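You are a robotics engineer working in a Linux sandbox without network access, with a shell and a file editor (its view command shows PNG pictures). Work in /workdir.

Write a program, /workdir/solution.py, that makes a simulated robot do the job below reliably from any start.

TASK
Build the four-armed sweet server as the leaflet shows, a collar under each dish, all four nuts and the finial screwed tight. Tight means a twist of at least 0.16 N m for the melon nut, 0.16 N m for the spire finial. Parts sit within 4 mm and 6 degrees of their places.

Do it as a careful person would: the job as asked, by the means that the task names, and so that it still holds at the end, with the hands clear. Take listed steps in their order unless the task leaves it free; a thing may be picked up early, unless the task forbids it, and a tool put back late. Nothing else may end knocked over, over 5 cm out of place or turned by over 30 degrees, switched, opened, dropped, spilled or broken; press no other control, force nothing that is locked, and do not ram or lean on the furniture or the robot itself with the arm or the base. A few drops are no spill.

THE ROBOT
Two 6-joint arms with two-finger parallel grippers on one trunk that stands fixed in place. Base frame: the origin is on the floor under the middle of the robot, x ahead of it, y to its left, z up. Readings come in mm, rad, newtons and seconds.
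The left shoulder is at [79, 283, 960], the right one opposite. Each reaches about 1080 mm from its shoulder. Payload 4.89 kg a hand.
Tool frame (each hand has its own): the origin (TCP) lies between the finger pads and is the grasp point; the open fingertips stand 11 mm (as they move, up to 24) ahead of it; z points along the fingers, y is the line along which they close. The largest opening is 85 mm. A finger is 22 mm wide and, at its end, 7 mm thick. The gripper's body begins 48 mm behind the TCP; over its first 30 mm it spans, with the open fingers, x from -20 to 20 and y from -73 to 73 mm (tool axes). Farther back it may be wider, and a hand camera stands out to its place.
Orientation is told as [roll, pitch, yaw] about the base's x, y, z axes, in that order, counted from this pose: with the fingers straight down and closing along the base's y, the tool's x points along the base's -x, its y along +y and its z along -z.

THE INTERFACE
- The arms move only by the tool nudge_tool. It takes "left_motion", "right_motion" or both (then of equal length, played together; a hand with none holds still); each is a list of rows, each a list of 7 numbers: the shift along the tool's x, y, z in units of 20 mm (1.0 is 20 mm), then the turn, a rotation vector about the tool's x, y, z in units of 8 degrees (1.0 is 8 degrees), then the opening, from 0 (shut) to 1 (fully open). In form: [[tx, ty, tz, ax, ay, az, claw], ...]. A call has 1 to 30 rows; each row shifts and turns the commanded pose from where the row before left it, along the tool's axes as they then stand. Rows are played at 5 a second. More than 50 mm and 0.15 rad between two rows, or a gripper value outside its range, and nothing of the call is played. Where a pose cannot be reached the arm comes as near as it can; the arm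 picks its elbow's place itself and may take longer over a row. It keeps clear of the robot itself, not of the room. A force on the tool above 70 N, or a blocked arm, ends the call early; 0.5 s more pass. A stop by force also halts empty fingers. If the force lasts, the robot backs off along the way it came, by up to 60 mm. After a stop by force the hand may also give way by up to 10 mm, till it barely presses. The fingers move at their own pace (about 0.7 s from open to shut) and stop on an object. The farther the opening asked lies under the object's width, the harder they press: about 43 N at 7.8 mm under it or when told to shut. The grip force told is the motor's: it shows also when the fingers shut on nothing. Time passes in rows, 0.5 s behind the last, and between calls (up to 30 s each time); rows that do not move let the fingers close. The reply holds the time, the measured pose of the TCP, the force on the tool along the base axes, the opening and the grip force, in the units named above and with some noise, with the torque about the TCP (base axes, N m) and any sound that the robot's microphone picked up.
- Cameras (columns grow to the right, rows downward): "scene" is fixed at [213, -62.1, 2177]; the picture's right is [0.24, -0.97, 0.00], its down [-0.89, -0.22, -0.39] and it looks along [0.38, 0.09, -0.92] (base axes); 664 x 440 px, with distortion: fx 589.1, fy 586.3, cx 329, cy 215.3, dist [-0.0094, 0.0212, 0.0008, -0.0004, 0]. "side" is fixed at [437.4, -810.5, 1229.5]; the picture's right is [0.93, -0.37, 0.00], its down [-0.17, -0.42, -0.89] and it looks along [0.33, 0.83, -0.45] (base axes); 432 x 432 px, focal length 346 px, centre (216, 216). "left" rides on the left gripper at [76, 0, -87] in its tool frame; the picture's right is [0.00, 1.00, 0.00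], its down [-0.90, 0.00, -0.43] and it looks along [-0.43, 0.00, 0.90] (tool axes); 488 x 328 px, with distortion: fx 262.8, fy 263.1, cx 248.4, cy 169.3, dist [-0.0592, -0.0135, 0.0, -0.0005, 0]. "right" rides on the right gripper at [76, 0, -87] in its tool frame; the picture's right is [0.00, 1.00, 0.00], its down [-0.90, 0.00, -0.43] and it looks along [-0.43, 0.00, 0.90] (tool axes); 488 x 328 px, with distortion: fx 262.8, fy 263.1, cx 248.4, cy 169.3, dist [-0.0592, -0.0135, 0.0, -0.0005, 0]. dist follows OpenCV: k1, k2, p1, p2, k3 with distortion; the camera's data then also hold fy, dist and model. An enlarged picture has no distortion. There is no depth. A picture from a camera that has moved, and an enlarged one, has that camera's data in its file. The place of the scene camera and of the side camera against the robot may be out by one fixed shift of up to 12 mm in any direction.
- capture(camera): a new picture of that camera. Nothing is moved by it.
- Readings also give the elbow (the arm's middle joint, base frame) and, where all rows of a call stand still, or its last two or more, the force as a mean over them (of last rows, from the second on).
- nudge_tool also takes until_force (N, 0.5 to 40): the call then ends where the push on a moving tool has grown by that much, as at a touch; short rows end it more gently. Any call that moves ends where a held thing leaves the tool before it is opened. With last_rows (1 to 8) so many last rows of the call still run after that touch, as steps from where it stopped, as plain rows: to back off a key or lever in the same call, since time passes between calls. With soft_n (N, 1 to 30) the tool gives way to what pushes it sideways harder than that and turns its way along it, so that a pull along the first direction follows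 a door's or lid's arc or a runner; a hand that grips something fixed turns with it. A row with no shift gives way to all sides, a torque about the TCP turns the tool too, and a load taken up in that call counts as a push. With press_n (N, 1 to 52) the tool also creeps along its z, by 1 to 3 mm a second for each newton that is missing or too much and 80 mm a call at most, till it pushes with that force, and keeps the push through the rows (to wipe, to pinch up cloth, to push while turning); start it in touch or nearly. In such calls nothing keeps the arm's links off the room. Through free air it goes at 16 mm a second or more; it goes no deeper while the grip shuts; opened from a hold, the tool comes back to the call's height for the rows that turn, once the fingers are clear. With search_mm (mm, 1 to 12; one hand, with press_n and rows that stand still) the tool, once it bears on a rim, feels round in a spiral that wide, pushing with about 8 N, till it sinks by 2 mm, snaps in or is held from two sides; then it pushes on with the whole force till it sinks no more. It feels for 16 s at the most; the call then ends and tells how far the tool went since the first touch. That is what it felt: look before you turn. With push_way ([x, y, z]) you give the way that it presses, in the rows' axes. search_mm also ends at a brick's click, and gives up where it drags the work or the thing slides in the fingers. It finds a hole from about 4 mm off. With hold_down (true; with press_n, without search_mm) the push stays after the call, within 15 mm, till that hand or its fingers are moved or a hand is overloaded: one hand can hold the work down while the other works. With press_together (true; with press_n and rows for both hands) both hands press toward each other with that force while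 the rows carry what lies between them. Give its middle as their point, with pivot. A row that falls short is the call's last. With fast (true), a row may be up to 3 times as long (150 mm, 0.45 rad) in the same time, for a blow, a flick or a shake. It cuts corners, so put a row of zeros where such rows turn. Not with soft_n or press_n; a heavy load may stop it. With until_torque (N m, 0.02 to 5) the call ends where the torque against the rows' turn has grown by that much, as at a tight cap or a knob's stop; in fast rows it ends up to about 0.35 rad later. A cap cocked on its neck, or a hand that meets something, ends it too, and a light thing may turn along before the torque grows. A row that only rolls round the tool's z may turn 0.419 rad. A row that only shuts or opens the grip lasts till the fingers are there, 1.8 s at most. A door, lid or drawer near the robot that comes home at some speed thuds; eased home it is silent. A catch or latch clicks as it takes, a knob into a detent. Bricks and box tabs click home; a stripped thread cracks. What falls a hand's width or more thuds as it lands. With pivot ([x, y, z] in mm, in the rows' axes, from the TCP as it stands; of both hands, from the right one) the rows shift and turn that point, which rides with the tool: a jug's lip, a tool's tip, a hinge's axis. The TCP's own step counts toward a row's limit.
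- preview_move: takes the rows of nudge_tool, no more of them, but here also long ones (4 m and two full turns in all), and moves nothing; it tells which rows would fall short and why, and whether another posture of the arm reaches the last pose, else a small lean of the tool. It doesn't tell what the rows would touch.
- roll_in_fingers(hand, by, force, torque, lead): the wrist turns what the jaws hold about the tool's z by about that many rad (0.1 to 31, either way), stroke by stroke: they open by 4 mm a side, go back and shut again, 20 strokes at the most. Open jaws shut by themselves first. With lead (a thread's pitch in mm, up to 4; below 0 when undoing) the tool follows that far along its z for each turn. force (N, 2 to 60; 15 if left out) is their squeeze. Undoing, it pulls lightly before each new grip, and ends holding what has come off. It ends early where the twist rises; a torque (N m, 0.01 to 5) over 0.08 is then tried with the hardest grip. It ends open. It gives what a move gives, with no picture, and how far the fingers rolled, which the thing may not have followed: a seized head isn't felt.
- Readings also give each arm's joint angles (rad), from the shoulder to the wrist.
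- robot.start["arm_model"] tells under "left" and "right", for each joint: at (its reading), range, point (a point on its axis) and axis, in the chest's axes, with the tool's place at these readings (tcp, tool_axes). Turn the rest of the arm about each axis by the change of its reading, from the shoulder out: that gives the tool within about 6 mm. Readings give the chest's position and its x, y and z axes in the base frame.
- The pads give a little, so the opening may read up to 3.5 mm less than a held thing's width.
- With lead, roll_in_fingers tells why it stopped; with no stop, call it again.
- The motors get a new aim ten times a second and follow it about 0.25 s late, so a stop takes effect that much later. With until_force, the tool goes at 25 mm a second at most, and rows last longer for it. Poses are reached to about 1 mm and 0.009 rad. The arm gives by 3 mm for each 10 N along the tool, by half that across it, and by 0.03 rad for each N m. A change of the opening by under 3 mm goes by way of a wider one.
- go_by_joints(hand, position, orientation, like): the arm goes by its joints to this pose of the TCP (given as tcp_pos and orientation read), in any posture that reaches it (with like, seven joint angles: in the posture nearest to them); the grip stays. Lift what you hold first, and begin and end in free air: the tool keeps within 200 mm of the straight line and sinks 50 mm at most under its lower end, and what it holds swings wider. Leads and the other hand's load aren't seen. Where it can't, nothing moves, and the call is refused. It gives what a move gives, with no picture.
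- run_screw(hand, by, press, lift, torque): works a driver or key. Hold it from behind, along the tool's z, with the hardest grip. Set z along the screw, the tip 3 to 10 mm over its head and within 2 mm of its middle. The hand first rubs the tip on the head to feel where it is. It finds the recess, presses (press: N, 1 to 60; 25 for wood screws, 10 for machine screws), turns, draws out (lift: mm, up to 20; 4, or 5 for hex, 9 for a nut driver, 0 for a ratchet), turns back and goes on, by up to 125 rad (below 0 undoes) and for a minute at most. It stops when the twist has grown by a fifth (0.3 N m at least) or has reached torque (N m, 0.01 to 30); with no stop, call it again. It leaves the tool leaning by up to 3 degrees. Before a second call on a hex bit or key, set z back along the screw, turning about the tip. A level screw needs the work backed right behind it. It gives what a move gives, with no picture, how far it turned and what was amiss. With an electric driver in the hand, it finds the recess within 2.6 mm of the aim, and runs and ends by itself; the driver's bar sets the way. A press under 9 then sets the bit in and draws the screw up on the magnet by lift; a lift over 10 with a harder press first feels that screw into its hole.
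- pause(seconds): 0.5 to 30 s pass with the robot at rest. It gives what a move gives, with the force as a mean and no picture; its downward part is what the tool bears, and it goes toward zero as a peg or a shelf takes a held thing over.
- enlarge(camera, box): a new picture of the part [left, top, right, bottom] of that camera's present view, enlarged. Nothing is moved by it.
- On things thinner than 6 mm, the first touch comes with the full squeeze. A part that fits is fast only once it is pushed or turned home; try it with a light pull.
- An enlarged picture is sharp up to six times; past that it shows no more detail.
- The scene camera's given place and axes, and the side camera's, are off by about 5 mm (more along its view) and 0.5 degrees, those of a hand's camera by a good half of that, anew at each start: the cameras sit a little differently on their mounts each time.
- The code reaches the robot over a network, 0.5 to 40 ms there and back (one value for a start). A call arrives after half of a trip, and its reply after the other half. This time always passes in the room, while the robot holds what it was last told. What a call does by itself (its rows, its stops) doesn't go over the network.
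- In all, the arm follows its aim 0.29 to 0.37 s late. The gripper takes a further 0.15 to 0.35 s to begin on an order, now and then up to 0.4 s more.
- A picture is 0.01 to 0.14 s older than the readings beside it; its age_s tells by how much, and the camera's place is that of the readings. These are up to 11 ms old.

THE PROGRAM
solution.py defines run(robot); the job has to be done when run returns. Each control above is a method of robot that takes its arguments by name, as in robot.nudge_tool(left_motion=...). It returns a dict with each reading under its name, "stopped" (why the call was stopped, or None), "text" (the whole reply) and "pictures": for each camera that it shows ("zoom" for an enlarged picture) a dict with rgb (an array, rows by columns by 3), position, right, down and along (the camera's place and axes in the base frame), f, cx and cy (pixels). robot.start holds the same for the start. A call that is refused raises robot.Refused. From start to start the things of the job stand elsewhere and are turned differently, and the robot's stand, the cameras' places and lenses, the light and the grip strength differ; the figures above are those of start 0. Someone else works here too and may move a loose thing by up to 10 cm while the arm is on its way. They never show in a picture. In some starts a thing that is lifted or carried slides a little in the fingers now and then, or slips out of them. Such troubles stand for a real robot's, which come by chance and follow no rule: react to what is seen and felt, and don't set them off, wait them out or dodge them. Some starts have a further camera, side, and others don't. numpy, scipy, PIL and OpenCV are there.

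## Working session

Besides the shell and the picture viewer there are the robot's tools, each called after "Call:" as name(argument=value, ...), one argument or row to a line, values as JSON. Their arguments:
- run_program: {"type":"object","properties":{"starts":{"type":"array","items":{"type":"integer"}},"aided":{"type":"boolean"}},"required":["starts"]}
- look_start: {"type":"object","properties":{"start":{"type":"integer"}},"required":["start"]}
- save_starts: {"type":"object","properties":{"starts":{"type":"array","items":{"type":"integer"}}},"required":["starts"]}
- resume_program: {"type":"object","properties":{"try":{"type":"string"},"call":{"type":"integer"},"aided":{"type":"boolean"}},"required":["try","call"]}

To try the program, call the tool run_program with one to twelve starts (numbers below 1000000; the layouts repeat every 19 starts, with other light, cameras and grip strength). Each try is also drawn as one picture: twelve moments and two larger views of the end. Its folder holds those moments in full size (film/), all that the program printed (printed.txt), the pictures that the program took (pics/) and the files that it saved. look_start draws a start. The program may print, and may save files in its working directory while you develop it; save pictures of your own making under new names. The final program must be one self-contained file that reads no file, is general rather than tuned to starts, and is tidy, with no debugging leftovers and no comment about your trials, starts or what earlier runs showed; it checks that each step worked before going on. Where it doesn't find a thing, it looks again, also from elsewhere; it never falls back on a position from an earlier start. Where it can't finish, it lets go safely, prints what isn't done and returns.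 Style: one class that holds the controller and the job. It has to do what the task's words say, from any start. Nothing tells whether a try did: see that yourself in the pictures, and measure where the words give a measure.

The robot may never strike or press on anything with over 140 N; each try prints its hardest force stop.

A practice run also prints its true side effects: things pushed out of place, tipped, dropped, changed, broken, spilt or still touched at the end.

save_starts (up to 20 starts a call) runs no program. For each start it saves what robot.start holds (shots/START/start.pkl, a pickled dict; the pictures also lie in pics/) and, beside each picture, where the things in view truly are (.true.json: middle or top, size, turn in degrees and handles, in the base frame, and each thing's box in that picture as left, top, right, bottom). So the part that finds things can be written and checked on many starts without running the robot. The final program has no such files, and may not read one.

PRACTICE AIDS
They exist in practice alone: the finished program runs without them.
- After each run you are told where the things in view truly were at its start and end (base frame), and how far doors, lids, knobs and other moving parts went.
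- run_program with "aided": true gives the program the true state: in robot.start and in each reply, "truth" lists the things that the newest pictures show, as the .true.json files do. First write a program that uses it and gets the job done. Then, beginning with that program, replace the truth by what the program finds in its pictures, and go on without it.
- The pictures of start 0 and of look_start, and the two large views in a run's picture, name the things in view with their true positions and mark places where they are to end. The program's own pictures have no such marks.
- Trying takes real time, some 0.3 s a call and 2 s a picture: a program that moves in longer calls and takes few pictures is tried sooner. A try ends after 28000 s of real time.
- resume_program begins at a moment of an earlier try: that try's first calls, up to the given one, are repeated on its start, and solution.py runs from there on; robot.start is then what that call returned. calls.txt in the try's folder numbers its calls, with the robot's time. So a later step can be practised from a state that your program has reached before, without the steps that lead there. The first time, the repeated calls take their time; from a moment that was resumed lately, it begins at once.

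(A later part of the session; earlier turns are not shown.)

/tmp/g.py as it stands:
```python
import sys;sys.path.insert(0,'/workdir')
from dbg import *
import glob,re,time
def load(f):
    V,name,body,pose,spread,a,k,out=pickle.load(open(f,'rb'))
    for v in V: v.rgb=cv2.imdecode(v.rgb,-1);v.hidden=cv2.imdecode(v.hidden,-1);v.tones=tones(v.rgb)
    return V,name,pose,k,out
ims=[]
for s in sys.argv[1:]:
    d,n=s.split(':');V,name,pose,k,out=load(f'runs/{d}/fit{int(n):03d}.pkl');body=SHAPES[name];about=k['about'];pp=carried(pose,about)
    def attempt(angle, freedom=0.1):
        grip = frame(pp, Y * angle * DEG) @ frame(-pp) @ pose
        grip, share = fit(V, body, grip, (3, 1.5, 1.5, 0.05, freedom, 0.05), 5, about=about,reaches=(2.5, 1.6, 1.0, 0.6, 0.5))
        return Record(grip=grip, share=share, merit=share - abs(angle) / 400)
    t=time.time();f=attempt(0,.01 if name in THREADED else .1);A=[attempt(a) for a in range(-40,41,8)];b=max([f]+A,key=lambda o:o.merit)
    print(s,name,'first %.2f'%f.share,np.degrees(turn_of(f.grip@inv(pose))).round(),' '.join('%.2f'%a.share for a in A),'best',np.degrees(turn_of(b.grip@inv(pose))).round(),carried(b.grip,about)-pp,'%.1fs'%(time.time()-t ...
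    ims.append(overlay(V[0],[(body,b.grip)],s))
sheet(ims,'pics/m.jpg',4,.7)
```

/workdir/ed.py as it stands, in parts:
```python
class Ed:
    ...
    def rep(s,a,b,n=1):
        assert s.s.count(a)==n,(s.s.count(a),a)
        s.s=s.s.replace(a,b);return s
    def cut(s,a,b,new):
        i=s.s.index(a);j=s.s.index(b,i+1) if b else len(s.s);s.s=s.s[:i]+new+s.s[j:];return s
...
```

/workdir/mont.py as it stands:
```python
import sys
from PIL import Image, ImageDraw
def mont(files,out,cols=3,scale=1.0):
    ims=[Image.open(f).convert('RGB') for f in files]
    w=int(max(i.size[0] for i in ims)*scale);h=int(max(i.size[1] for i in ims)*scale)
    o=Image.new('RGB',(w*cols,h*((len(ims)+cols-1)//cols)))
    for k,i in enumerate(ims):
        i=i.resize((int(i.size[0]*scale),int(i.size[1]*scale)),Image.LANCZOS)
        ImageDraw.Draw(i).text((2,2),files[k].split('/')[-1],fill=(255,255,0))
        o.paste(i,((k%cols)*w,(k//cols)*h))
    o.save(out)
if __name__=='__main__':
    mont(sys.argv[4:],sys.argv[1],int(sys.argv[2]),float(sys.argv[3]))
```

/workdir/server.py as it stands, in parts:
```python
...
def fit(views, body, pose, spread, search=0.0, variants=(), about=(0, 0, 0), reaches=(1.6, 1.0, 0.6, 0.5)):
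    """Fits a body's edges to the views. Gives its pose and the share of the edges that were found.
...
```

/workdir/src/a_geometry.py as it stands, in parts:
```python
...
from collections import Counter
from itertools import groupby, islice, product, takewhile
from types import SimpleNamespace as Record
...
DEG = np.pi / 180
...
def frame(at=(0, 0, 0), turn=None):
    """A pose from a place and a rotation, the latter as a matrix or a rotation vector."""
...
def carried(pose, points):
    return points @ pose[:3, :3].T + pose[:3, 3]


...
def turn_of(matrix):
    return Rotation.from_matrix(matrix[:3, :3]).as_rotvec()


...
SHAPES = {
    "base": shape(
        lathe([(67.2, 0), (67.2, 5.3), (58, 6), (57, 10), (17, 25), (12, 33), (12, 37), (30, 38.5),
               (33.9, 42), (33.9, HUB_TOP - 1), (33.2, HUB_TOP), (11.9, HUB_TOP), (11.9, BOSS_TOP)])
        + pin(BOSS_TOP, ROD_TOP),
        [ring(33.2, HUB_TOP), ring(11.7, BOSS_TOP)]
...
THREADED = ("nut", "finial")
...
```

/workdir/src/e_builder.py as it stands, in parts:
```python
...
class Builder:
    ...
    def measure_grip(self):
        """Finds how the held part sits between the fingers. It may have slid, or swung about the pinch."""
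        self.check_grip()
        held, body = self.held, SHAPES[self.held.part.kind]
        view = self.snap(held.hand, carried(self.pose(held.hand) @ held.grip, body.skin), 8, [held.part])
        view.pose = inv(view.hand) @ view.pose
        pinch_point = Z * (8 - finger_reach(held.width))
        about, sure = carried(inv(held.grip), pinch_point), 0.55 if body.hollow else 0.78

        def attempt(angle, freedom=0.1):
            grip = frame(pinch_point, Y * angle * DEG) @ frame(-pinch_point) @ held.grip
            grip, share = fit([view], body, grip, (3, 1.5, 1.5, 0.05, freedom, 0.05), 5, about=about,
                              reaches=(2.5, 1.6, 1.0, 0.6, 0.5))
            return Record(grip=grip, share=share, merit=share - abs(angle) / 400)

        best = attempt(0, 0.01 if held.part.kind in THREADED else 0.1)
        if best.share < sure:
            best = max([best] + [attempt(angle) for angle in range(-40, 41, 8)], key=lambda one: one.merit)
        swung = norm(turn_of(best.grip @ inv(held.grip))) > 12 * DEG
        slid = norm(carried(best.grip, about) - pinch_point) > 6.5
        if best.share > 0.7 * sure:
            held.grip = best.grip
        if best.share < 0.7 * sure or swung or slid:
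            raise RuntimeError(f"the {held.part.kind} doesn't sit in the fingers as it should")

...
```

```bash
cd /workdir && cat src/c_survey.py src/d_arms.py; cat /tmp/g2.py
```

```text
# ---------------------------------------------------------------- finding things on the table

def overhead(views, table, scale=1.2):
    """Joins views from one place into a single one that looks straight down on the table."""
    (near, far), (right, left) = (480, 1240), (-900, 840)
    eye = views[0].pose[:3, 3]
    width, height = int((left - right) * scale), int((far - near) * scale)
    top = Record(pose=frame(eye, np.c_[-Y, -X, -Z]), f=scale * (eye[2] - table),
                 centre=scale * np.array([left - eye[1], far - eye[0]]))
    ground = on_plane(top, np.dstack(np.meshgrid(np.arange(width), np.arange(height))), table)
    colours, filled = np.ones((height, width, 3), np.float32), np.zeros((height, width), bool)
    for view in views:
        pixels = project(view, ground)
        seen = in_picture(view, pixels, -1.5) & (sample(view.hidden, pixels) == 0)
        patch = sample(view.rgb, pixels)[seen] + 1.0
        if filled[seen].any():
            patch *= np.median((colours[seen] / patch)[filled[seen]], 0)
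        colours[seen], filled[seen] = patch, True
    colours[~filled] = np.median(colours[filled], 0)
    top.rgb, top.hidden = np.clip(colours, 0, 255).astype(np.uint8), (~filled).astype(np.uint8)
    top.tones = tones(top.rgb)
    return top


def cropped(view, point, radius):
    """The part of a view round a point, and the slice of the picture that it takes."""
    middle, half = project(view, point), radius * scale_at(view, point)
    size = np.array(view.rgb.shape[1::-1])
    low, high = np.clip(middle - half, 0, size - 2).astype(int), np.clip(middle + half, 2, size).astype(int)
    window = np.s_[low[1]:high[1], low[0]:high[0]]
    return Record(pose=view.pose, f=view.f, centre=view.centre - low, rgb=view.rgb[window],
                  tones=view.tones[window], hidden=view.hidden[window]), window


def unlike_wood(view):
    """How each pixel's tones differ from those of the table top round it."""
    offset, gain = np.array([3, -0.5, -0.5]), np.array([80, 120, 120])
    small = cv2.resize(view.tones, None, fx=0.125, fy=0.125, interpolation=cv2.INTER_AREA)
    wood = cv2.medianBlur(np.clip((small - offset) * gain, 0, 255).astype(np.uint8), 41) / gain + offset
    return view.tones - cv2.resize(wood.astype(np.float32), view.rgb.shape[1::-1])


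def front_edge(top, table):
    """The x of the table's front edge, where the hue changes all along a row."""
    height, width = top.rgb.shape[:2]
    xs = on_plane(top, np.c_[np.zeros(height), np.arange(height)], table)[:, 0]
    hues = top.tones[:, width // 4:-width // 4, 1:]
    return xs[np.argmax(np.median(norm(hues - np.roll(hues, 12, 0), axis=2), 1) * (xs < 700))] + 5


def leaflet_outline(top, on_table):
    """The pixels round the leaflet, the one large pale patch over the table; None if it isn't seen."""
    blue = top.rgb[..., 2]
    pale = (blue > 1.7 * np.median(blue[on_table])) & on_table
    pale = cv2.morphologyEx(pale.astype(np.uint8), cv2.MORPH_OPEN, np.ones((7, 7)))
    patches = [cv2.convexHull(c) for c in cv2.findContours(pale, cv2.RETR_EXTERNAL, cv2.CHAIN_APPROX_SIMPLE)[0]]
    patches = [p for p in patches if cv2.contourArea(p) > 12000 and p[:, 0, 1].min() < 150
               and abs(p[:, 0, 0].mean() / blue.shape[1] - 0.5) < 0.25]
    return cv2.convexHull(np.vstack(patches))[:, 0] if patches else None


def cover(view, stuff, body, pose, reach):
    """Slides a body's shadow over a map of stuff: how well it is filled at best, and where."""
    place = pose[:3, 3]
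    near, window = cropped(view, place, norm(body.skin, axis=1).max() + reach + 12)
    inside = shadow(near, body.pieces, pose)
    if inside.sum() < 50:
        return 0.0, pose
    around = cv2.dilate(inside, np.ones((11, 11))) - cv2.dilate(inside, np.ones((3, 3)))
    u, v, width, height = cv2.boundingRect(around)
    pattern = (inside / inside.sum() - around / max(around.sum(), 1))[v:v + height, u:u + width]
    n = int(reach * scale_at(view, place))
    area = np.pad(stuff[window], n)[v:v + height + 2 * n, u:u + width + 2 * n]
    _, score, _, corner = cv2.minMaxLoc(cv2.matchTemplate(area, pattern.astype(np.float32), cv2.TM_CCORR))
    return score, shifted(pose, on_plane(near, project(near, place) + corner - n, place[2]) - place)


def peaks(stuff, blur, least):
    smooth = cv2.GaussianBlur(stuff, (0, 0), blur)
    tops = (smooth == cv2.dilate(smooth, np.ones((4 * blur, 4 * blur)))) & (smooth > least)
    return np.argwhere(tops)[:, ::-1]


def stuff_maps(top):
    """For each kind of thing, how much each pixel of an overhead view looks like its material."""
    light, red, yellow = cv2.split(unlike_wood(top))
    glare = np.clip((light - 0.45) / 0.25, 0, 1)
    brass = np.maximum(np.clip((yellow - 0.1) / 0.25, 0, 1), glare)
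    steel = np.maximum(np.clip((-red - 0.03) / 0.12, 0, 1) * (yellow < 0.35), glare)
    return {kind: steel if body.hollow else brass for kind, body in SHAPES.items()} | {
        "rack": np.clip((light - 0.1) / 0.2, 0, 1)}


def radius_of(body):
    return norm(np.ptp(body.skin, axis=0)[:2]) / 2


def match_at(top, stuff, kind, pose, search=0.0):
    """Fits a part to an overhead view from near its pose. The score counts both filling and edges."""
    body = SHAPES[kind]
    spread = (5, 5, 0.1, 0.01, 0.01, 0.1) if kind == "arm" or not upright(pose) else (5, 5, 0.1, 0, 0, 0)
    pose, share = fit([cropped(top, pose[:3, 3], 2 * radius_of(body) + 60)[0]], body, pose, spread, search,
                      reaches=(4, 3, 2, 1.5))
    filled = cover(top, stuff, body, pose, 1)[0]
    return Record(kind=kind, pose=pose, score=share + (0.3 + filled / 2 if body.hollow else filled))


def matches_for(top, table, stuff, kind):
    """Tries a kind of part on every patch of its stuff."""
    body, poses, size = SHAPES[kind], rests(kind)[:1 if kind in THREADED else None], radius_of(SHAPES[kind])
    for seed in on_plane(top, peaks(stuff, 20 if size > 60 else 10, 0.12), table):
        tries = [cover(top, stuff, body, shifted(rest, seed), 0.8 * size) for rest in poses]
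        for filled, pose in sorted(tries, key=lambda tried: -tried[0])[:4]:
            if filled > (0.05 if body.hollow else 0.3):
                yield match_at(top, stuff, kind, pose, size * body.hollow)


def find_things(top, table, free, counts):
    """The best matches for so many things of each kind in the free pixels of an overhead view."""
    stuffs, free, wanted, found = stuff_maps(top), free.astype(np.uint8), dict(counts), []
    for group in (["base"], ["large dish", "small dish"], ["column"], ["arm"], ["rack"],
                  ["collar", "finial", "nut"]):
        matches = [match for kind in group if wanted.get(kind)
                   for match in matches_for(top, table, stuffs[kind] * free, kind)]
        for match in sorted(matches, key=lambda match: -match.score):
            taken = shadow(top, SHAPES[match.kind].pieces, match.pose)
            if wanted[match.kind] and match.score > 0.95 and free[taken > 0].mean() > 0.7:
                found.append(match)
                wanted[match.kind] -= 1
                free &= 1 - cv2.dilate(taken, np.ones((5, 5)))
    return found


# ---------------------------------------------------------------- the arms and hands
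# A hand's frame is its tool frame turned so that z points back to the wrist and the camera sits at -x.

SIDES = {"left": 1, "right": -1}
TOOL_AXES = np.array([-1, 1, -1])
SHOULDER = np.array([60.0, -420.0, 960.0])
UPPER_ARM, FOREARM, WRIST_STEP, WRIST_SIDE, HAND_LENGTH = 425.0, 392.0, 100.0, 134.0, 242.0
FULL_GAP = 85.0
AMPLE = 13.0        # room enough to pass at speed
CAMERA_MOUNT = frame((-76.3, 0, 86.55), -Y * 25.47 * DEG) @ frame(turn=np.c_[Y, X, -Z])


def posture(hand, poses):
    """For poses of a hand: the reach that is left (below 0: none), the last joint's angle, and
    the centres of balls that make up the wrist and forearm. The left arm mirrors the right one."""
    mirror = np.array([1, -SIDES[hand], 1])
    at, across, along = poses[..., :3, 3] * mirror, -poses[..., :3, 0] * mirror, -poses[..., :3, 2] * mirror
    wrist = at - HAND_LENGTH * along - SHOULDER
    bearing = np.arctan2(wrist[..., 1], wrist[..., 0]) - np.arcsin(
        np.minimum(WRIST_SIDE / norm(wrist[..., :2], axis=-1), 1))
    outward = np.stack([np.cos(bearing), np.sin(bearing), 0 * bearing], -1)
    sideways = np.cross(Z, outward)
    step = unit(np.cross(along, sideways))
    knuckle = wrist - WRIST_STEP * step
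    end = knuckle - WRIST_SIDE * sideways
    span = norm(end, axis=-1)
    roll = np.arctan2(-(across * np.cross(along, step)).sum(-1), -(across * step).sum(-1))
    slack = np.minimum.reduce([UPPER_ARM + FOREARM - span, span - 220, (2.98 - abs(roll)) * 600,
                               (-along[..., 2] - 0.3) * 600])
    rise = np.sqrt(np.maximum(UPPER_ARM ** 2 - (span / 2 + 15) ** 2, 0))[..., None]
    elbow = end / 2 + rise * np.cross(unit(end), sideways)
    balls = [wrist, (wrist + knuckle) / 2, knuckle + 10 * sideways]
    balls += [knuckle + (end - knuckle) * t for t in (0.35, 0.7, 1.05)] + [end + (elbow - end) * t for t in (0.15, 0.3)]
    return Record(slack=slack, roll=roll, balls=(np.stack(balls, -2) + SHOULDER) * mirror)


def finger_reach(gap):
    """How far the fingertips stand ahead of the TCP."""
    return np.sqrt(57.5 ** 2 - (gap / 2 - 5.5) ** 2) - 33


def hand_boxes(gap):
    """Opposite corners of boxes round a hand: four at the fingers, four at their links, then the body."""
    y, z = gap / 2, -finger_reach(gap)
    halves = [((-11, y, z), (11, y + 7.5, z + 38)), ((-11, y + 6, z + 6), (11, y + 14, z + 40)),
              ((-19, y + 1, z + 37), (19, y + 28, z + 52)), ((-20, min(y + 1, 20), z + 48), (20, max(62, y + 33), 95))]
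    boxes = [np.multiply(half, (1, side, 1)) for half in halves for side in (1, -1)]
    boxes += [((-20, -30, 48), (20, 30, 80)), ((-38, -38, 78), (38, 38, 250)), ((-100, -18, 82), (54, 18, 118))]
    return np.sort(np.array(boxes, float), axis=1)


def room(hand, pose, boxes, points, table):
    """How far each box of the hand, and last the wrist, stays from the points and the table."""
    balls = posture(hand, pose).balls
    middles, halves = boxes.mean(1), np.ptp(boxes, axis=1) / 2
    places, extents = carried(pose, middles), halves @ abs(pose[:3, :3].T)
    local = carried(inv(pose), around(points, np.r_[places - extents, places + extents], 25)).T
    squares = sum(np.maximum(abs(local[k] - middles[:, k, None]) - halves[:, k, None], 0) ** 2 for k in range(3))
    gaps = np.minimum(np.sqrt(squares.min(1, initial=25 ** 2)), (places - extents)[:, 2] - table)
    wrist = min(cdist(around(points, balls, 75), balls).min(initial=75), balls[:, 2].min() - table) - 50
    return np.r_[gaps, wrist]


def awkwardness(hand, poses, gap, points, table):
    """A cost for taking the hand through these poses: infinite where it lacks reach or room."""
    slack = posture(hand, np.array(poses)).slack.min()
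    if slack < 8:
        return np.inf
    boxes, cost = hand_boxes(gap), max(50 - slack, 0) / 25
    for pose in poses:
        gaps = room(hand, pose, boxes, points, table)
        if gaps[:4].min() < 0.6 or gaps[4:].min() < 3:
            return np.inf
        cost += (np.exp(-gaps[:4] / 3).sum() + 4 * np.exp(-gaps[4:] / 6).sum()) / 2
    return cost


def sweep(hand, start, goal):
    """Poses along a straight line, with the last joint turning evenly within its range."""
    tip = swing(start[:3, 2], goal[:3, 2])
    first, last = posture(hand, np.array([start, goal])).roll
    way = (goal - start)[:3, 3]
    steps = int(max(norm(way) / 35, (norm(tip) + abs(last - first)) / 0.13)) + 1
    poses = []
    for share in np.arange(1, steps + 1) / steps:
        pose = shifted(turned(start, share * tip), share * way)
        missing = first + share * (last - first) - posture(hand, pose).roll
        poses.append(pose @ spun(SIDES[hand] * missing))
    return poses


def raised(hand, pose, height):
    """The pose lifted to a height, and drawn toward the shoulder as far as the reach demands."""
    pose = shifted(pose, Z * max(height - pose[2, 3], 0))
    inward = unit((SHOULDER * (1, -SIDES[hand], 1) - pose[:3, 3]) * (1, 1, 0))
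    options = np.array([shifted(pose, inward * d) for d in range(0, 200, 10)])
    return options[np.argmax(posture(hand, options).slack > 7)]


def load_room(kind, pose, points, table):
    """How far a carried part stays from the points and the table."""
    body, own = SHAPES[kind], carried(pose, SHAPES[kind].skin)
    distances = body.tree.query(carried(inv(pose), around(points, own, 25)), distance_upper_bound=25)[0]
    return min(distances.min(initial=25), own[:, 2].min() - table)


def route(hand, start, goal, gaps, table):
    """The lowest way between two poses that has ample room, or else the roomiest; None if there is no way.
    It comes as poses, each with the room on the stretch before it. gaps tells the room that is left at a
    pose. Scant room doesn't count near an end where it is so already."""
    ends = [(end[:3, 3], gaps(end) - 1.5) for end in (start, goal)]

    def leeway(pose):
        left, scant = gaps(pose), np.min([own + 0.15 * norm(pose[:3, 3] - place) for place, own in ends], 0)
        return left[left < scant].min(initial=AMPLE) if posture(hand, pose).slack > 1 else 0

    best, needed = None, 2.5
    for height in table + np.array([0, 50, 75, 100, 130, 170, 210, 250, 300, 360]):
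        corners = [start, raised(hand, start, height), raised(hand, goal, height), goal]
        legs = [(a, b) for a, b in zip(corners, corners[1:]) if not np.allclose(a, b)]
        path = [pose for leg in legs for pose in sweep(hand, *leg)] or [goal]
        rooms = (min(leeway(between(a, b, k / 3)) for k in (1, 2, 3)) for a, b in zip([start] + path, path))
        rooms = list(takewhile(lambda left: left >= needed, rooms))
        if len(rooms) == len(path):
            best, needed = list(zip(path, rooms)), min(min(rooms) + 2, AMPLE)
            if min(rooms) >= AMPLE:
                break
    return best


# ---------------------------------------------------------------- grips

def pinch(at, width, drop, axis=None):
    """A place to pinch a part: how wide it is there, and how far the fingertips may reach below."""
    return Record(at=np.array(at, float), width=width, drop=drop, axis=axis)


# Of a turned part's two pinches, the first is for when it stands and the second for when it lies.
PINCHES = {
    "arm": [pinch((34, 0, 29.5), 9.3, 14, Y), pinch((ARM_SPAN, 0, 26.2), 22.9, 8, X),
            pinch((46.5, 0, 16.6), 9.3, 8, unit(np.array([20.1, 0, 17])))],
    "column": [pinch((0, 0, 72), 23.0, 12), pinch((0, 0, 27), 28.0, 12)],
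    "collar": [pinch((0, 0, 9.3), 28.2, 7.6)],
    "nut": [pinch((0, 0, 15), 24.5, 9), pinch((0, 0, 15), 24.5, 11)],
    "finial": [pinch((0, 0, 17), 25.4, 10), pinch((0, 0, 17), 25.4, 11.5)],
}
WALLS = {"small dish": 38.0, "large dish": 53.0}
WALL_SLOPE = 27 * DEG
LEANS = np.array([0, 7, -7, 14, -14, 22, -22, 30, -30, 38, -38, 46, -46, 53, -53]) * DEG
ROUND = [spun(a) for a in np.arange(24) * 15 * DEG]
# The base is too heavy to lift. It is slid, held low by its hub with the hand leaning clear of the rod.
HUB_WIDTH = 67.8
HUB_HOLDS = [turn @ frame(Z * 53, Y * 53 * DEG) @ frame(Z * 5) for turn in ROUND]


def grips(kind, pose, table):
    """Ways to hold a part. The hand poses of one grip differ by a turn about a round part's axis.
    Only a kind's first pinch is firm enough to put the part on its post."""
    if kind in WALLS:
        at_wall = frame((0, WALLS[kind], 8), -X * WALL_SLOPE) @ frame((0, 0, finger_reach(4)))
        for flip in (0, np.pi):
            yield Record(poses=[pose @ turn @ at_wall @ spun(flip) for turn in ROUND], width=4, cost=0, firm=True)
        return
    for lean, (rank, place) in product(LEANS, enumerate(PINCHES[kind])):
        at = carried(pose, place.at)
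        if kind != "arm" and upright(pose) == bool(rank):
            continue
        if place.axis is None and upright(pose):
            groups = [[turn[:3, 1] for turn in ROUND]]
        else:
            axis = unit(np.cross(Z, pose[:3, 2])) if place.axis is None else pose[:3, :3] @ place.axis
            groups = [[axis], [-axis]] if abs(axis[2]) < 0.3 else []
        offset = 6 * np.clip(lean / (30 * DEG), -1, 1) * (place.drop <= 10)
        depth = (min(place.drop, at[2] - table - 1.5) - (11 - abs(offset)) * abs(np.sin(lean))) / np.cos(lean)
        hold = frame(turn=Y * lean) @ frame((-offset, 0, finger_reach(place.width) - depth))
        for axes in groups:
            across = [unit(np.cross(y, Z)) for y in axes]
            yield Record(poses=[frame(at, np.c_[x, y, np.cross(x, y)]) @ hold for x, y in zip(across, axes)],
                         width=place.width, cost=3 * abs(lean) + 4 * rank, firm=rank == 0)
exec(open('/tmp/g.py').read().split('ims=[]')[0])
ims=[]
for s in sys.argv[1:]:
    d,n=s.split(':');V,name,pose,k,out=load(f'runs/{d}/fit{int(n):03d}.pkl');body=SHAPES[name];about=k['about'];pp=carried(pose,about);R=[]
    for a,dz,dx in product(range(-48,49,8),(0,-5,-10),(0,)):
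        grip = frame(pp+(dx,0,dz), Y * a * DEG) @ frame(-pp) @ pose
        grip, share = fit(V, body, grip, (3, 1.5, 1.5, 0.05, .1, 0.05), 8, about=about,reaches=(2.5, 1.6, 1.0, 0.6, 0.5))
        R.append((share,a,dz,grip))
    R.sort(key=lambda r:-r[0])
    for sh,a,dz,g in R[:4]:
        print(s,'%.2f'%sh,a,dz,np.degrees(turn_of(g@inv(pose))).round(),carried(g,about)-pp);ims.append(overlay(V[0],[(body,g)],s,2)[60:660,330:660])
sheet(ims,'pics/m.jpg',4,1)
```

```bash
cd /workdir && cat /tmp/g.py; cat ed.py; cat t_dry.py; ls runs | tail -30; cat /tmp/t.py; cat /tmp/a.py
```

```text
import sys;sys.path.insert(0,'/workdir')
from dbg import *
import glob,re,time
def load(f):
    V,name,body,pose,spread,a,k,out=pickle.load(open(f,'rb'))
    for v in V: v.rgb=cv2.imdecode(v.rgb,-1);v.hidden=cv2.imdecode(v.hidden,-1);v.tones=tones(v.rgb)
    return V,name,pose,k,out
ims=[]
for s in sys.argv[1:]:
    d,n=s.split(':');V,name,pose,k,out=load(f'runs/{d}/fit{int(n):03d}.pkl');body=SHAPES[name];about=k['about'];pp=carried(pose,about)
    def attempt(angle, freedom=0.1):
        grip = frame(pp, Y * angle * DEG) @ frame(-pp) @ pose
        grip, share = fit(V, body, grip, (3, 1.5, 1.5, 0.05, freedom, 0.05), 5, about=about,reaches=(2.5, 1.6, 1.0, 0.6, 0.5))
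        return Record(grip=grip, share=share, merit=share - abs(angle) / 400)
    t=time.time();f=attempt(0,.01 if name in THREADED else .1);A=[attempt(a) for a in range(-40,41,8)];b=max([f]+A,key=lambda o:o.merit)
    print(s,name,'first %.2f'%f.share,np.degrees(turn_of(f.grip@inv(pose))).round(),' '.join('%.2f'%a.share for a in A),'best',np.degrees(turn_of(b.grip@inv(pose))).round(),carried(b.grip,about)-pp,'%.1fs'%(time.time()-t))
    ims.append(overlay(V[0],[(body,b.grip)],s))
sheet(ims,'pics/m.jpg',4,.7)
class Ed:
    def __init__(s,p): s.p=p;s.s=open(p).read()
    def rep(s,a,b,n=1):
        assert s.s.count(a)==n,(s.s.count(a),a)
        s.s=s.s.replace(a,b);return s
    def cut(s,a,b,new):
        i=s.s.index(a);j=s.s.index(b,i+1) if b else len(s.s);s.s=s.s[:i]+new+s.s[j:];return s
    def __enter__(s): return s
    def __exit__(s,t,*a):
        if t is None: open(s.p,'w').write(s.s)
"""offline kinematic dry run of the whole program on the saved surveys"""
from dbg import *
import server,sys,time,traceback
class Fake:
    class Refused(Exception): pass
    def __init__(s,n):
        s.start=pickle.load(open(f'/workdir/shots/{n}/start.pkl','rb'));s.n=0;s.rows=0
        s.p={h:frame(s.start[h+'_tcp_pos'],Rotation.from_euler('xyz',s.start[h+'_orientation']).as_matrix()) for h in SIDES};s.g={h:85. for h in SIDES}
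    def out(s):
        s.n+=1;r={'stopped':None}
        for h in SIDES:
            r[h+'_tcp_pos']=s.p[h][:3,3].copy();r[h+'_orientation']=Rotation.from_matrix(s.p[h][:3,:3]).as_euler('xyz');r[h+'_ft_force']=[0,0,0]
            r[h+'_finger_gap']=max(s.g[h],s.b.held.width if s.b.holds(h) else 0)
        return r
    def nudge_tool(s,left_motion=(),right_motion=(),**k):
        for h,rows in(('left',left_motion),('right',right_motion)):
            for r in rows:
                s.p[h]=s.p[h]@frame(np.array(r[:3])*20*TOOL_AXES,np.array(r[3:6])*8*DEG*TOOL_AXES);s.g[h]=r[6]*85
                s.rows+=max(1,norm(r[:3])*4 if 'until_force' in k else 1)
                if posture(h,s.p[h]).slack<-3: s.b.log.append('REACH:'+sys._getframe(3).f_code.co_name)
        return s.out()
    def go_by_joints(s,hand,position,orientation,like):
        s.p[hand]=frame(position,Rotation.from_euler('xyz',orientation).as_matrix());return s.out()
server.fit=lambda views,body,pose,*a,**k:(pose,0.9)
class Dry(Builder):
    def __init__(s,n):
        r=Fake(n%19);r.b=s;Builder.__init__(s,r);s.n=n;s.log=[];s.rng=np.random.default_rng(n);s.first=True
    def survey(s):
        if not s.first:
            s.cleared=None
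            for p in s.loose: p.sure=bool(p.sure)
            return
        s.first=False
        e,lf,F=pickle.load(open(f'/workdir/shots/{s.n%19}/found.pkl','rb'));s.front=e[0]
        foot=along_loop(lf,lf[:,:2],8)[0];s.leaflet=np.vstack([foot+(0.4*z,0,z) for z in range(0,330,10)])
        off=np.r_[s.rng.normal(0,3,2),0]
        for f in F: f.sure=False;f.lost=False;f.sighting=None;f.pose=shifted(f.pose,off)
        s.loose=[f for f in F if f.kind!='rack'];s.racks=[f for f in F if f.kind=='rack']
        for f in s.loose:
            if f.kind=='base': f.pose=f.pose@spun(s.rng.uniform(0,1.57))
    def snap(s,hand,points,*a,**k):
        v=changed(s.lenses[hand],pose=s.pose(hand)@CAMERA_MOUNT,hand=s.pose(hand));return v
    def calibrate(s,hand):
        t,L=s.table,[(p,p.pose) for p in s.loose];Builder.calibrate(s,hand);s.table=t;s.camera_errors[hand]=np.eye(4)
        for p,q in L: p.pose=q
    def locate(s,hand,part): part.sure=True
    def check_grip(s): pass
    def check_seat(s,p): pass
    def measure_grip(s):
        g=s.held.grip;s.held.grip=turned(shifted(g,s.rng.normal(0,.6,3)),s.rng.normal(0,.012,3)) if s.held.part.kind not in THREADED else g
    def take(s,p):
        s.log.append('%s%s%s%d'%('>'*(p.goal.post is None),p.part.kind[:5].replace(' ',''),p.hand[0].upper(),round(tilt_of(p.part.pose@p.hold)/DEG)))
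        return Builder.take(s,p)
    def set_down(s,target,height):
        s.go(s.held.hand,s.aligned(target));p=s.held.part;s.let_go();p.pose=target
    def insert(s,p): s.go(p.hand,s.line_up(p)[0]);s.let_go()
    screw_on=insert
    def slide_base(s,base): s.log.append('>slide');Builder.slide_base(s,base)
    def act(s):
        try: Builder.act(s)
        except RuntimeError as e:
            s.log.append('!!'+'>'.join(f.name for f in traceback.extract_tb(e.__traceback__)[2:])+':'+str(e)[:40])
            if not hasattr(s,'dumped'): s.dumped=1;pickle.dump({k:v for k,v in vars(s).items() if k!='robot'},open(f'/tmp/dry{s.n}.pkl','wb'))
            if sum(l[:2]=='!!' for l in s.log)>3: raise SystemExit
            raise
server.print=lambda *a:None
if __name__=='__main__':
  for n in map(int,sys.argv[1:]):
    t=time.process_time();b=Dry(n)
    try: b.run()
    except SystemExit: pass
    print(n,'FAIL' if b.missing() else 'ok','cpu%.0f'%(time.process_time()-t),'calls',b.robot.n,'rows%.0f'%b.robot.rows,'shifts',sum(l[0]=='>' for l in b.log),' '.join(l for l in b.log if l[:2] in('!!','RE') or (b.missing() and l[0]=='>')),flush=True)
013_start0
014_start0
015_start0
016_start0
017_start0
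018_start0
019_start0
020_start0
021_start0
022_start0
023_start0
024_start0
025_start0
026_start0
027_start0
028_start0
029_start0
030_start0
031_start0
032_start0
033_start0
034_start0
035_start22
035_start25
035_start28
035_start34
036_start23
036_start44
036_start47
036_start53
import sys;sys.path.insert(0,'/workdir')
from t_dry import *
class D(Dry):
    def survey(s):
        f=s.first;Dry.survey(s)
        if f:
            for k in('column','finial','nut'):
                p=s.loose_parts(k)[0];p.pose=shifted(rests(k)[1+s.rng.integers(36)],p.pose[:3,3])
    def locate(s,h,p): p.sure=True
for n in map(int,sys.argv[1:]):
    t=time.process_time();b=D(n)
    try: b.run()
    except SystemExit: pass
    print(n,'FAIL' if b.missing() else 'ok','cpu%.0f'%(time.process_time()-t),' '.join(l for l in b.log if l[0] in '>!R'),flush=True)
import sys;sys.path.insert(0,'/workdir')
from dbg import *
import time
np.set_printoptions(precision=0,suppress=True,linewidth=200)
b=Builder.__new__(Builder);vars(b).update(pickle.load(open('runs/036_start53/state_336.pkl','rb')))
p=b.loose_parts('arm')[0]
pts=b.obstacles([p]);goal=b.goal_on('arm',0);print(goal.poses[0][:3,3])
for h in SIDES:
  for g in grips('arm',goal.poses[0],b.table):
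    if g.firm and g.cost<1.7:
        q=g.poses[0];P=[q,shifted(q,Z*goal.rise),q@frame(Z*HOVER)];s=posture(h,np.array(P))
        print(h,round(g.cost,1),round(heading(q[:3,0])/DEG),np.round(q[:2,2]*10),s.slack,s.roll[0].round(2),room(h,q,hand_boxes(g.width+9),pts,b.table),round(awkwardness(h,P,g.width+9,pts,b.table),1))
```

```bash
cd /workdir && for r in runs/03[2-6]_*; do grep -h 'measure_grip' $r/log.txt | grep '^  fit' | awk -v r=$r '{print $4,$5,$6}' ; done | sed 's/small dish/sd/;s/large dish/ld/' | awk '{k=$1; a[k]=a[k]" "$2} END{for(k in a) print k": "a[k]}'
```

```text
column:  0.94 0.96 0.95
ld:  0.55 0.60 0.61 0.65 0.65
finial:  0.86 0.88 0.94 0.93 0.90 0.93 0.88
nut:  0.90 0.93 0.96 0.88 0.94 0.88 0.96 0.83 1.00 0.96 0.90 0.91 0.90 0.94 0.96 0.86 0.68 0.96 0.95 0.93 0.90 0.94 0.93 0.93 0.88 0.88 0.88 0.91 0.89
arm:  0.80 0.90 0.96 0.89 0.76 0.89 0.91 0.92 0.86 0.80 0.85 0.87 0.91 0.88 0.89 0.98 0.91 0.81 0.95 0.83 0.87 0.90 0.90 0.88 0.90 0.90 0.91 0.89 0.92 0.92 0.91 0.87 0.86 0.86 0.82 0.84 0.92 0.87 0.78 0.78 0.70 0.85 0.82 0.57 0.84 0.89 0.88 0.89 0.90 0.88 0.98 0.90 0.87 0.88 0.90 0.87 0.90 0.92 0.87 0.82 0.88 0.93 0.86 0.91 0.94 0.93 0.97 0.89 0.90 0.95 0.72 0.75 0.69 0.71 0.86 0.69 0.76 0.89 0.95 0.79 0.87 0.65 0.86 0.73 0.51 0.40 0.42 0.41 0.31 0.24 0.80 0.79 0.87 0.88 0.80 0.89 0.84 0.93 0.88 0.94 0.91 0.88 0.89 0.96 0.90 0.71 0.86 0.86 0.92 0.90 0.89 0.90
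sd:  0.70 0.71 0.69 0.76 0.75 0.74 0.78 0.76 0.73 0.76 0.64 0.87 0.72 0.80 0.75 0.72
collar:  0.92 0.94 0.92 0.94 0.94 0.94 0.92 1.00 0.95 0.95 0.96 0.90 0.94 0.88 0.92 0.94 0.91 0.96
```

```bash
cd /workdir && python - <<'E'
from ed import Ed
with Ed('src/e_builder.py') as e:
    e.cut("        def attempt(angle, freedom=0.1):","        swung = norm(turn_of(best.grip",'''        def attempt(angle, slide, freedom=0.1):
            grip = frame(pinch_point - Z * slide, Y * angle * DEG) @ frame(-pinch_point) @ held.grip
            grip, share = fit([view], body, grip, (3, 1.5, 1.5, 0.05, freedom, 0.05), 5 + slide / 2, about=about,
                              reaches=(2.5, 1.6, 1.0, 0.6, 0.5))
            return Record(grip=grip, share=share, merit=share - abs(angle) / 400 - slide / 200)

        best = attempt(0, 0, 0.01 if held.part.kind in THREADED else 0.1)
        if best.share < sure:
            others = [attempt(*change) for change in product(range(-40, 41, 8), (0, 5, 10))]
            best = max([best] + others, key=lambda one: one.merit)
''')
with Ed('src/a_geometry.py') as e:
    e.rep("groupby, islice, product","groupby, product")
E
python build.py
cat > /tmp/g3.py <<'E'
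exec(open('/tmp/g.py').read().split('ims=[]')[0])
import re
for r in sorted(glob.glob('runs/03[2-6]_*')):
  for l in open(r+'/log.txt'):
    m=re.match(r'  fit(\d+) #\d+ measure_grip (.*?) (\d\.\d\d)',l)
    if not m: continue
    name=m[2];sure=.55 if 'dish' in name else .78
    if float(m[3])>sure+.02: continue
    V,name,pose,k,out=load(f'{r}/fit{int(m[1]):03d}.pkl');body=SHAPES[name];about=k['about'];pp=carried(pose,about)
    def attempt(angle, slide, freedom=0.1):
        grip = frame(pp - Z * slide, Y * angle * DEG) @ frame(-pp) @ pose
        grip, share = fit(V, body, grip, (3, 1.5, 1.5, 0.05, freedom, 0.05), 5 + slide / 2, about=about,reaches=(2.5, 1.6, 1.0, 0.6, 0.5))
        return Record(grip=grip, share=share, merit=share - abs(angle) / 400 - slide / 200,a=angle,s=slide)
    t=time.time();f=attempt(0,0,.01 if name in THREADED else .1);b=max([f]+[attempt(*c) for c in product(range(-40,41,8),(0,5,10))],key=lambda o:o.merit)
    print(r[5:],m[1],name,'first %.2f'%f.share,np.degrees(turn_of(f.grip@inv(pose))).round(),'best %.2f'%b.share,b.a,b.s,np.degrees(turn_of(b.grip@inv(pose))).round(),(carried(b.grip,about)-pp).round(1),'%.1fs'%(time.time()-t),flush=True)
E
OMP_NUM_THREADS=1 python /tmp/g3.py
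```

```text
033_start0 27 large dish first 0.55 [ 2. -0. -1.] best 0.69 0 10 [ 2. -1.  2.] [ 1.1 -0.5 -8.1] 3.0s
035_start22 26 arm first 0.80 [-0.  3.  0.] best 0.93 0 5 [-0. -4. -0.] [ 1.7  0.1 -5.7] 3.7s
035_start22 36 arm first 0.76 [ 2. -0. -1.] best 0.89 -8 0 [-1. -2. -0.] [0.5 0.3 1.6] 3.7s
035_start25 46 arm first 0.80 [ 0.  1. -0.] best 0.83 8 0 [-0.  2. -0.] [ 0.5 -0.3  0.3] 3.9s
035_start34 61 arm first 0.78 [ 0. -1.  0.] best 0.89 0 5 [-1. -5. -0.] [ 3.9 -0.3 -6.3] 3.7s
035_start34 62 arm first 0.78 [0. 1. 0.] best 0.89 0 5 [-0. -3. -1.] [ 2.2  0.4 -5. ] 3.6s
035_start34 65 arm first 0.70 [ 0. -1. -0.] best 0.70 0 0 [ 0. -1. -0.] [ 0.4 -0.1 -0.8] 3.6s
035_start34 74 arm first 0.57 [ 2. -1.  1.] best 0.90 -40 10 [  1. -41.   1.] [ -6.4  -0.3 -12.2] 3.8s
036_start44 49 arm first 0.72 [-1.  0.  0.] best 0.88 0 5 [-0.  2.  0.] [ 3.1  0.2 -3.4] 4.0s
036_start44 50 arm first 0.75 [1. 1. 1.] best 0.86 0 5 [0. 2. 0.] [ 3.1 -0.1 -4.8] 3.5s
036_start44 51 arm first 0.69 [-0. -1.  0.] best 0.83 0 5 [-1.  0. -0.] [ 6.9  0.  -4.1] 4.0s
036_start44 52 arm first 0.71 [ 0. -0. -0.] best 0.85 16 0 [-0. 16. -0.] [ 1.3 -0.3 -0.3] 3.5s
036_start44 55 arm first 0.69 [ 1. -2.  0.] best 0.87 0 5 [-0. -1.  0.] [ 4.3 -0.3 -4.4] 3.7s
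036_start44 58 arm first 0.76 [-0. -0. -0.] best 0.76 0 0 [-0. -0. -0.] [ 0.2 -0.  -0.3] 3.7s
036_start44 66 arm first 0.79 [-0. -4. -0.] best 0.83 8 0 [ 0.  4. -0.] [ 4.7 -0.2  0.4] 3.6s
036_start47 26 arm first 0.65 [-1. -2. -1.] best 0.89 16 10 [-0. 17. -0.] [  0.6   0.3 -12. ] 3.8s
036_start47 32 arm first 0.73 [ 0.  4. -0.] best 0.89 8 5 [ 1.  7. -0.] [ 5.5  0.1 -3.6] 3.7s
036_start47 33 arm first 0.51 [-0.  1. -1.] best 0.80 24 0 [ 2. 23. -0.] [ 3.  -0.4  0.6] 3.7s
036_start47 34 arm first 0.40 [1. 1. 2.] best 0.91 -40 0 [ -1. -46.   0.] [ 5.  -1.6  0.8] 4.0s
036_start47 35 arm first 0.42 [2. 1. 3.] best 0.83 24 0 [ 1. 22. -1.] [ 4.7 -2.   1. ] 4.0s
036_start47 37 arm first 0.41 [-0.  3. -2.] best 0.69 24 0 [-2. 23. -1.] [ 2.9 -0.4  1.8] 3.8s
036_start47 38 arm first 0.31 [-3.  3. -3.] best 0.80 24 0 [-0. 24.  1.] [2.1 1.6 0.4] 3.8s
036_start47 39 arm first 0.24 [ 1. -0. -1.] best 0.86 24 0 [ 2. 21.  0.] [5.2 0.8 1. ] 3.9s
036_start47 45 nut first 0.66 [ 1. -0. -0.] best 0.68 0 0 [ 0. -5.  0.] [5.8 1.8 0.6] 3.1s
036_start47 51 arm first 0.80 [ 0. -1. -0.] best 0.89 0 5 [ 1.  0. -0.] [ 5.   0.3 -3.9] 3.8s
036_start47 52 arm first 0.79 [-0.  1. -0.] best 0.96 -8 10 [  0. -10.  -0.] [ 3.2  0.4 -9.5] 3.9s
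036_start47 61 arm first 0.80 [ 1. -0. -1.] best 0.80 0 0 [ 1. -0. -1.] [ 0.2 -0.8 -0.1] 3.7s
036_start53 43 arm first 0.71 [ 0. -1.  0.] best 0.71 0 0 [ 0. -1.  0.] [-0.2 -0.1 -0.5] 4.0s
```

```bash
cd /workdir && grep -n -B8 -A28 '^  fit26 ' runs/035_start22/log.txt | cut -c1-170; echo; grep -n -B3 -A75 '^  fit48 ' runs/036_start44/log.txt | grep -v 'thread_on<insert $\|settle' | cut -c1-170
```

```text
95-  #105 go_b r t173 w216 [ 745.8 -136.4  783.7] F[-0.1 -0.7  0. ] g17.8 take<mount 
96-  #106 nudg r t174 w218 [ 745.8 -136.4  783.7] F[-0.2  0.2  0. ] g9.7 set_fingers<take 
97-  #107 nudg r t176 w220 [ 745.7 -137.3  811.6] F[-0.1 -1.  -1.5] g9.7 go_gently<take 
98-  #108 nudg r t179 w224 [797.2  69.3 872.4] F[-0.3  0.4 -0.2] g9.7 travel<measure_post 
99-  #109 go_b r t180 w225 [796.5  69.1 871.7] F[-0.8 -0.9 -1. ] g9.7 travel<measure_post 
100-  #111 nudg r t184 w230 [689.9 -36.8 871.5] F[-0.3  1.2 -1.7] g9.7 travel<measure_post 
101-  #112 go_b r t184 w232 [690.6 -36.5 871.1] F[-0.1 -0.4 -0.5] g9.7 travel<measure_post 
102-  fit25 #113 measure_post base 0.84 d [-0.06 -0.54  0.91] w [-0.   0.2  0.4]
103:  fit26 #114 measure_grip arm 0.80 d [ 0.09 -0.04  0.29] w [-0.4  2.6  0.3]
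104-  #115 nudg r t186 w235 [761.4   0.4 859.7] F[ 1.6  0.7 -1.8] g9.7 travel<line_up 
105-  #116 go_b r t187 w236 [760.5  -0.6 859.8] F[-0.2 -0.1 -1.5] g9.7 travel<line_up 
106-  #117 go_b r t188 w236 [760.6  -0.8 849.9] F[ 0.1 -0.1 -0.9] g9.7 settle<thread_on 
107-  #118 go_b r t189 w237 [760.7  -1.1 847.6] F[ 0.3 -0.3 -0.4] g9.7 thread_on<insert 
108-  #119 go_b r t190 w238 [761.3  -1.2 846.6] F[ 1.1 -1.3  1.9] g9.7 thread_on<insert 
109-  #120 go_b r t191 w239 [761.2  -1.6 842.7] F[ 0.3 -1.7 -1. ] g9.7 thread_on<insert 
110-  #121 nudg r t192 w240 [760.9  -1.8 833.6] F[ 3.6 -1.2 -0.9] g9.7 insert<mount 
111-  #122 nudg r t195 w242 [761.   -1.6 828.4] F[ 1.  -1.2  0.1] g9.7 touch_down<insert stopped in row 9 (right hand): TOUCH
112-  fit27 #123 measure_grip arm 0.90 d [-0.64  0.13 -0.33] w [-0.1  0.  -0.1]
113-  #124 nudg r t196 w245 [760.   -1.8 828.2] F[-0.1  0.  -0.5] g18.2 set_fingers<let_go 
114-  #125 nudg r t197 w248 [769.7  -9.9 887.1] F[-0.3  0.2 -0.5] g18.2 let_go<insert 
115-  fit28 #126 check_seat arm 0.96 d [ 0.2  -0.88 -0.06] w [ 1.5  0.9 -0. ]
116-!! seat arm 0.96 [-0.05 -0.4   1.35] 1.8 0.74
117-** arm on 3 right #126 wall 249
118-== act call 126 t 197 wall 249
119-  #127 nudg r t202 w252 [ 932.9 -276.2  843.8] F[0.3 0.2 0.1] g18.2 travel<take 
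120-  #128 go_b r t203 w253 [ 931.9 -276.1  842.8] F[ 0.2 -0.4  0. ] g18.2 travel<take 
121-  fit29 #129 locate arm 0.93 d [-0.37 -0.16 -0.66] w [-0.3  0.2 -0.2]
122-  #130 nudg r t206 w255 [ 934.6 -270.5  787.1] F[-0.3  0.3  0.6] g18.2 go_gently<take 
123-  #131 go_b r t207 w257 [ 935.8 -269.6  782.5] F[-0.6  0.  -0.8] g18.2 take<mount 
124-  #132 nudg r t208 w258 [ 935.8 -269.8  782.3] F[-1.   0.2 -0.2] g10.1 set_fingers<take 
125-  #133 nudg r t210 w260 [ 937.  -270.6  810. ] F[-0.1  0.4 -0.9] g10.1 go_gently<take 
126-  #134 nudg r t213 w263 [747.9  -0.9 908.5] F[ 0.5 -0.4 -1.6] g10.1 travel<measure_post 
127-  #135 go_b r t214 w264 [749.9  -0.6 907.1] F[-0.2 -0.3 -1.8] g10.1 travel<measure_post 
128-  #137 nudg r t217 w269 [610.5  71.  905.7] F[ 0.2  0.  -1.6] g10.1 travel<measure_post 
129-  #138 go_b r t218 w271 [610.8  69.4 906.4] F[-0.3  0.  -0.7] g10.1 travel<measure_post 
130-  fit30 #139 measure_post base 0.80 d [-0.56 -0.07 -0.62] w [ 0.  -0.2 -0.2]
131-  fit31 #140 measure_grip arm 0.96 d [ 0.92  0.12 -1.18] w [-0.4 -0.7  0.4]

250-  #248 go_b r t389 w462 [653.3  81.2 905.7] F[-0.1 -0.3 -0.5] g9.9 travel<measure_post 
251-  #250 nudg r t390 w464 [618.5 116.7 872.1] F[-1.  -0.7 -0.8] g9.9 travel<measure_post 
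252-  #251 go_b r t391 w465 [618.1 117.  871. ] F[-0.1 -0.1 -0.6] g9.9 travel<measure_post 
253:  fit48 #252 measure_post base 0.85 d [ 0.27 -0.17 -0.35] w [ 0.2 -0.  -0.1]
254-  fit49 #253 measure_grip arm 0.72 d [0.23 0.06 0.95] w [-0.8  0.2  0.1]
255-  #254 nudg r t393 w468 [687.3 150.3 857. ] F[ 0.2  0.7 -1.4] g9.9 travel<line_up 
256-  #255 go_b r t394 w469 [688.4 151.  858. ] F[-0.1  0.1 -1.5] g9.9 travel<line_up 
282-  #281 nudg r t417 w494 [687.5 152.9 836.4] F[0.1 0.2 0. ] g9.9 push_home<insert stopped in row 4 (right hand): TOUCH
283-  #282 nudg r t418 w497 [687.4 152.9 836.3] F[ 0.9 -0.7 -0.2] g9.9 touch_down<push_home stopped in row 5 (right hand): TOUCH
284-  fit50 #283 measure_grip arm 0.75 d [-4.1  -0.16 -0.83] w [1.2 1.3 0.8]
285-!! home 4 11.7 [ 0.9 -0.7 -0.2]
286-  #284 go_b r t419 w499 [687.5 152.9 836.4] F[ 0.7  0.6 -3.1] g9.9 push_home<insert 
287-  #285 nudg r t421 w501 [687.4 153.1 836.1] F[0.5 0.1 0.5] g9.9 touch_down<push_home stopped in row 7 (right hand): TOUCH
288-  fit51 #286 measure_grip arm 0.69 d [-0.42 -0.01 -0.55] w [-0.2 -0.9  0. ]
289-!! home 7 10.5 [0.5 0.1 0.5]
290-  #287 go_b r t422 w503 [687.5 153.  836.1] F[ 1.   0.1 -1.8] g9.9 push_home<insert 
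291-  #288 nudg r t424 w505 [687.5 153.1 835.6] F[-0.2  0.   0.1] g9.9 touch_down<push_home stopped in row 7 (right hand): TOUCH
292-  fit52 #289 measure_grip arm 0.71 d [ 0.3   0.05 -0.42] w [ 0.  -0.2 -0.1]
293-!! home 10 9.6 [-0.2  0.   0.1]
294-  #290 go_b r t425 w507 [687.6 153.1 835.7] F[-0.5 -0.6 -1.9] g9.9 push_home<insert 
295-  #291 nudg r t427 w509 [687.6 153.1 857.9] F[ 0.1  0.4 -1.9] g9.9 insert<mount 
296-  #292 nudg r t432 w514 [687.5 153.4 957.9] F[ 0.3  0.7 -1.1] g9.9 travel<measure_post 
297-  #293 go_b r t432 w515 [688.2 153.  957.6] F[ 0.1  1.  -1.8] g9.9 travel<measure_post 
298-  #294 nudg r t434 w517 [652.6  83.5 905.9] F[ 1.1  0.2 -2.2] g9.9 travel<measure_post 
299-  #295 go_b r t435 w518 [653.4  81.1 905.7] F[ 0.  -0.5 -1.4] g9.9 travel<measure_post 
300-  #297 nudg r t436 w520 [616.5 117.4 871.6] F[ 1.  -0.4 -1.3] g9.9 travel<measure_post 
301-  #298 go_b r t437 w521 [618.4 116.4 870.5] F[ 0.2 -0.3 -1.6] g9.9 travel<measure_post 
302-  fit53 #299 measure_post base 0.78 d [0.31 0.25 0.73] w [ 0.  -0.1 -0.3]
303-  fit54 #300 measure_grip arm 0.86 d [ 5.54  0.2  -0.26] w [-0.5  2.6 -0.3]
304-  #301 nudg r t439 w524 [689.2 149.4 860.2] F[-0.5  0.3 -1.3] g9.9 travel<line_up 
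305-  #302 go_b r t440 w525 [689.7 150.2 860.5] F[ 0.5  0.2 -1.9] g9.9 travel<line_up 
313-  #310 nudg r t447 w532 [688.5 151.  833.8] F[ 0.2  0.  -1.1] g9.9 push_home<insert 
314-  #311 nudg r t450 w535 [688.3 151.3 827.7] F[ 0.5 -1.2 -0.1] g9.9 touch_down<push_home stopped in row 10 (right hand): TOUCH
315-  fit55 #312 measure_grip arm 0.69 d [-4.01  0.09 -0.66] w [ 0.6 -2.4  0.1]
316-!! home 4 -1.8 [ 0.5 -1.2 -0.1]
317-  #313 nudg r t451 w537 [687.2 152.2 827.6] F[0.9 0.4 0.6] g18.1 set_fingers<let_go 
318-  #314 nudg r t452 w540 [685.4 156.  887.4] F[ 0.2 -0.6 -0.1] g18.1 let_go<insert 
319-  fit56 #315 check_seat arm 0.84 d [-1.1   0.91 -1.45] w [-0.8 -0.6  0.3]
320-!! seat arm 0.84 [-0.71  0.78 -0.62] 1.1
321-** arm on 1 right #315 wall 541
322-== act call 315 t 452 wall 541
323-  #316 nudg r t468 w563 [ 935.4 -453.1  828.9] F[ 0.1 -0.4 -0.3] g32.0 travel<take 
324-  #317 go_b r t469 w564 [ 936.5 -455.   829.9] F[ 0.1 -0.1 -0.4] g32.0 travel<take 
325-  fit57 #318 attempt arm 0.78 d [-2.53 -3.18 -2.05] w [-2.2 -0.5 -0.5]
326-  #319 nudg r t470 w565 [ 933.9 -454.6  828.9] F[-1.   0.4  0.1] g32.0 travel<take 
327-  #320 go_b r t471 w566 [ 933.1 -454.8  829.1] F[-0.7  0.  -0.5] g32.0 travel<take 
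328-  #321 nudg r t474 w568 [ 938.5 -454.6  775. ] F[ 0.4 -0.7 -1. ] g32.0 go_gently<take 
```

```bash
cd /workdir && python mont.py pics/m.jpg 2 0.9 runs/036_start44/fit049a.jpg runs/036_start44/fit050a.jpg runs/036_start44/fit054a.jpg runs/035_start22/fit026a.jpg && cat dbg.py
```

```text
import pickle,json,glob
from server import *
from PIL import Image
np.set_printoptions(precision=2,suppress=True,linewidth=200)
def mkview(z,d=np.zeros(6)):
    R=Rotation.from_matrix(np.array([z['right'],z['down'],z['along']]).T).as_matrix()
    return Record(pose=frame(z['position'],R)@frame(d[:3],d[3:]),f=z['f'],centre=np.array([z['cx'],z['cy']]),rgb=z['rgb'],tones=tones(z['rgb']),hidden=np.zeros(z['rgb'].shape[:2],np.uint8))
def overlay(v,items,text='',sc=1):
    im=cv2.resize(np.ascontiguousarray(v.rgb),None,fx=sc,fy=sc,interpolation=cv2.INTER_CUBIC)
    for k,(body,pose) in enumerate(items):
        for u in project(v,carried(pose,outline(v,body,pose)[0])):
            cv2.circle(im,tuple(int(round(c*16)) for c in (u+.5)*sc-.5),12,[(255,0,255),(0,255,255),(0,0,255)][k%3],-1,cv2.LINE_AA,4)
    cv2.putText(im,text,(3,14),0,.45,(0,255,0))
    return im
def sheet(ims,out,cols=4,sc=1):
    h=max(i.shape[0] for i in ims);w=max(i.shape[1] for i in ims)
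    o=np.zeros((h*((len(ims)+cols-1)//cols),w*cols,3),np.uint8)
    for k,i in enumerate(ims): o[k//cols*h:k//cols*h+i.shape[0],k%cols*w:k%cols*w+i.shape[1]]=i
    if sc!=1: o=cv2.resize(o,None,fx=sc,fy=sc,interpolation=cv2.INTER_AREA)
    Image.fromarray(o).save(out)
```

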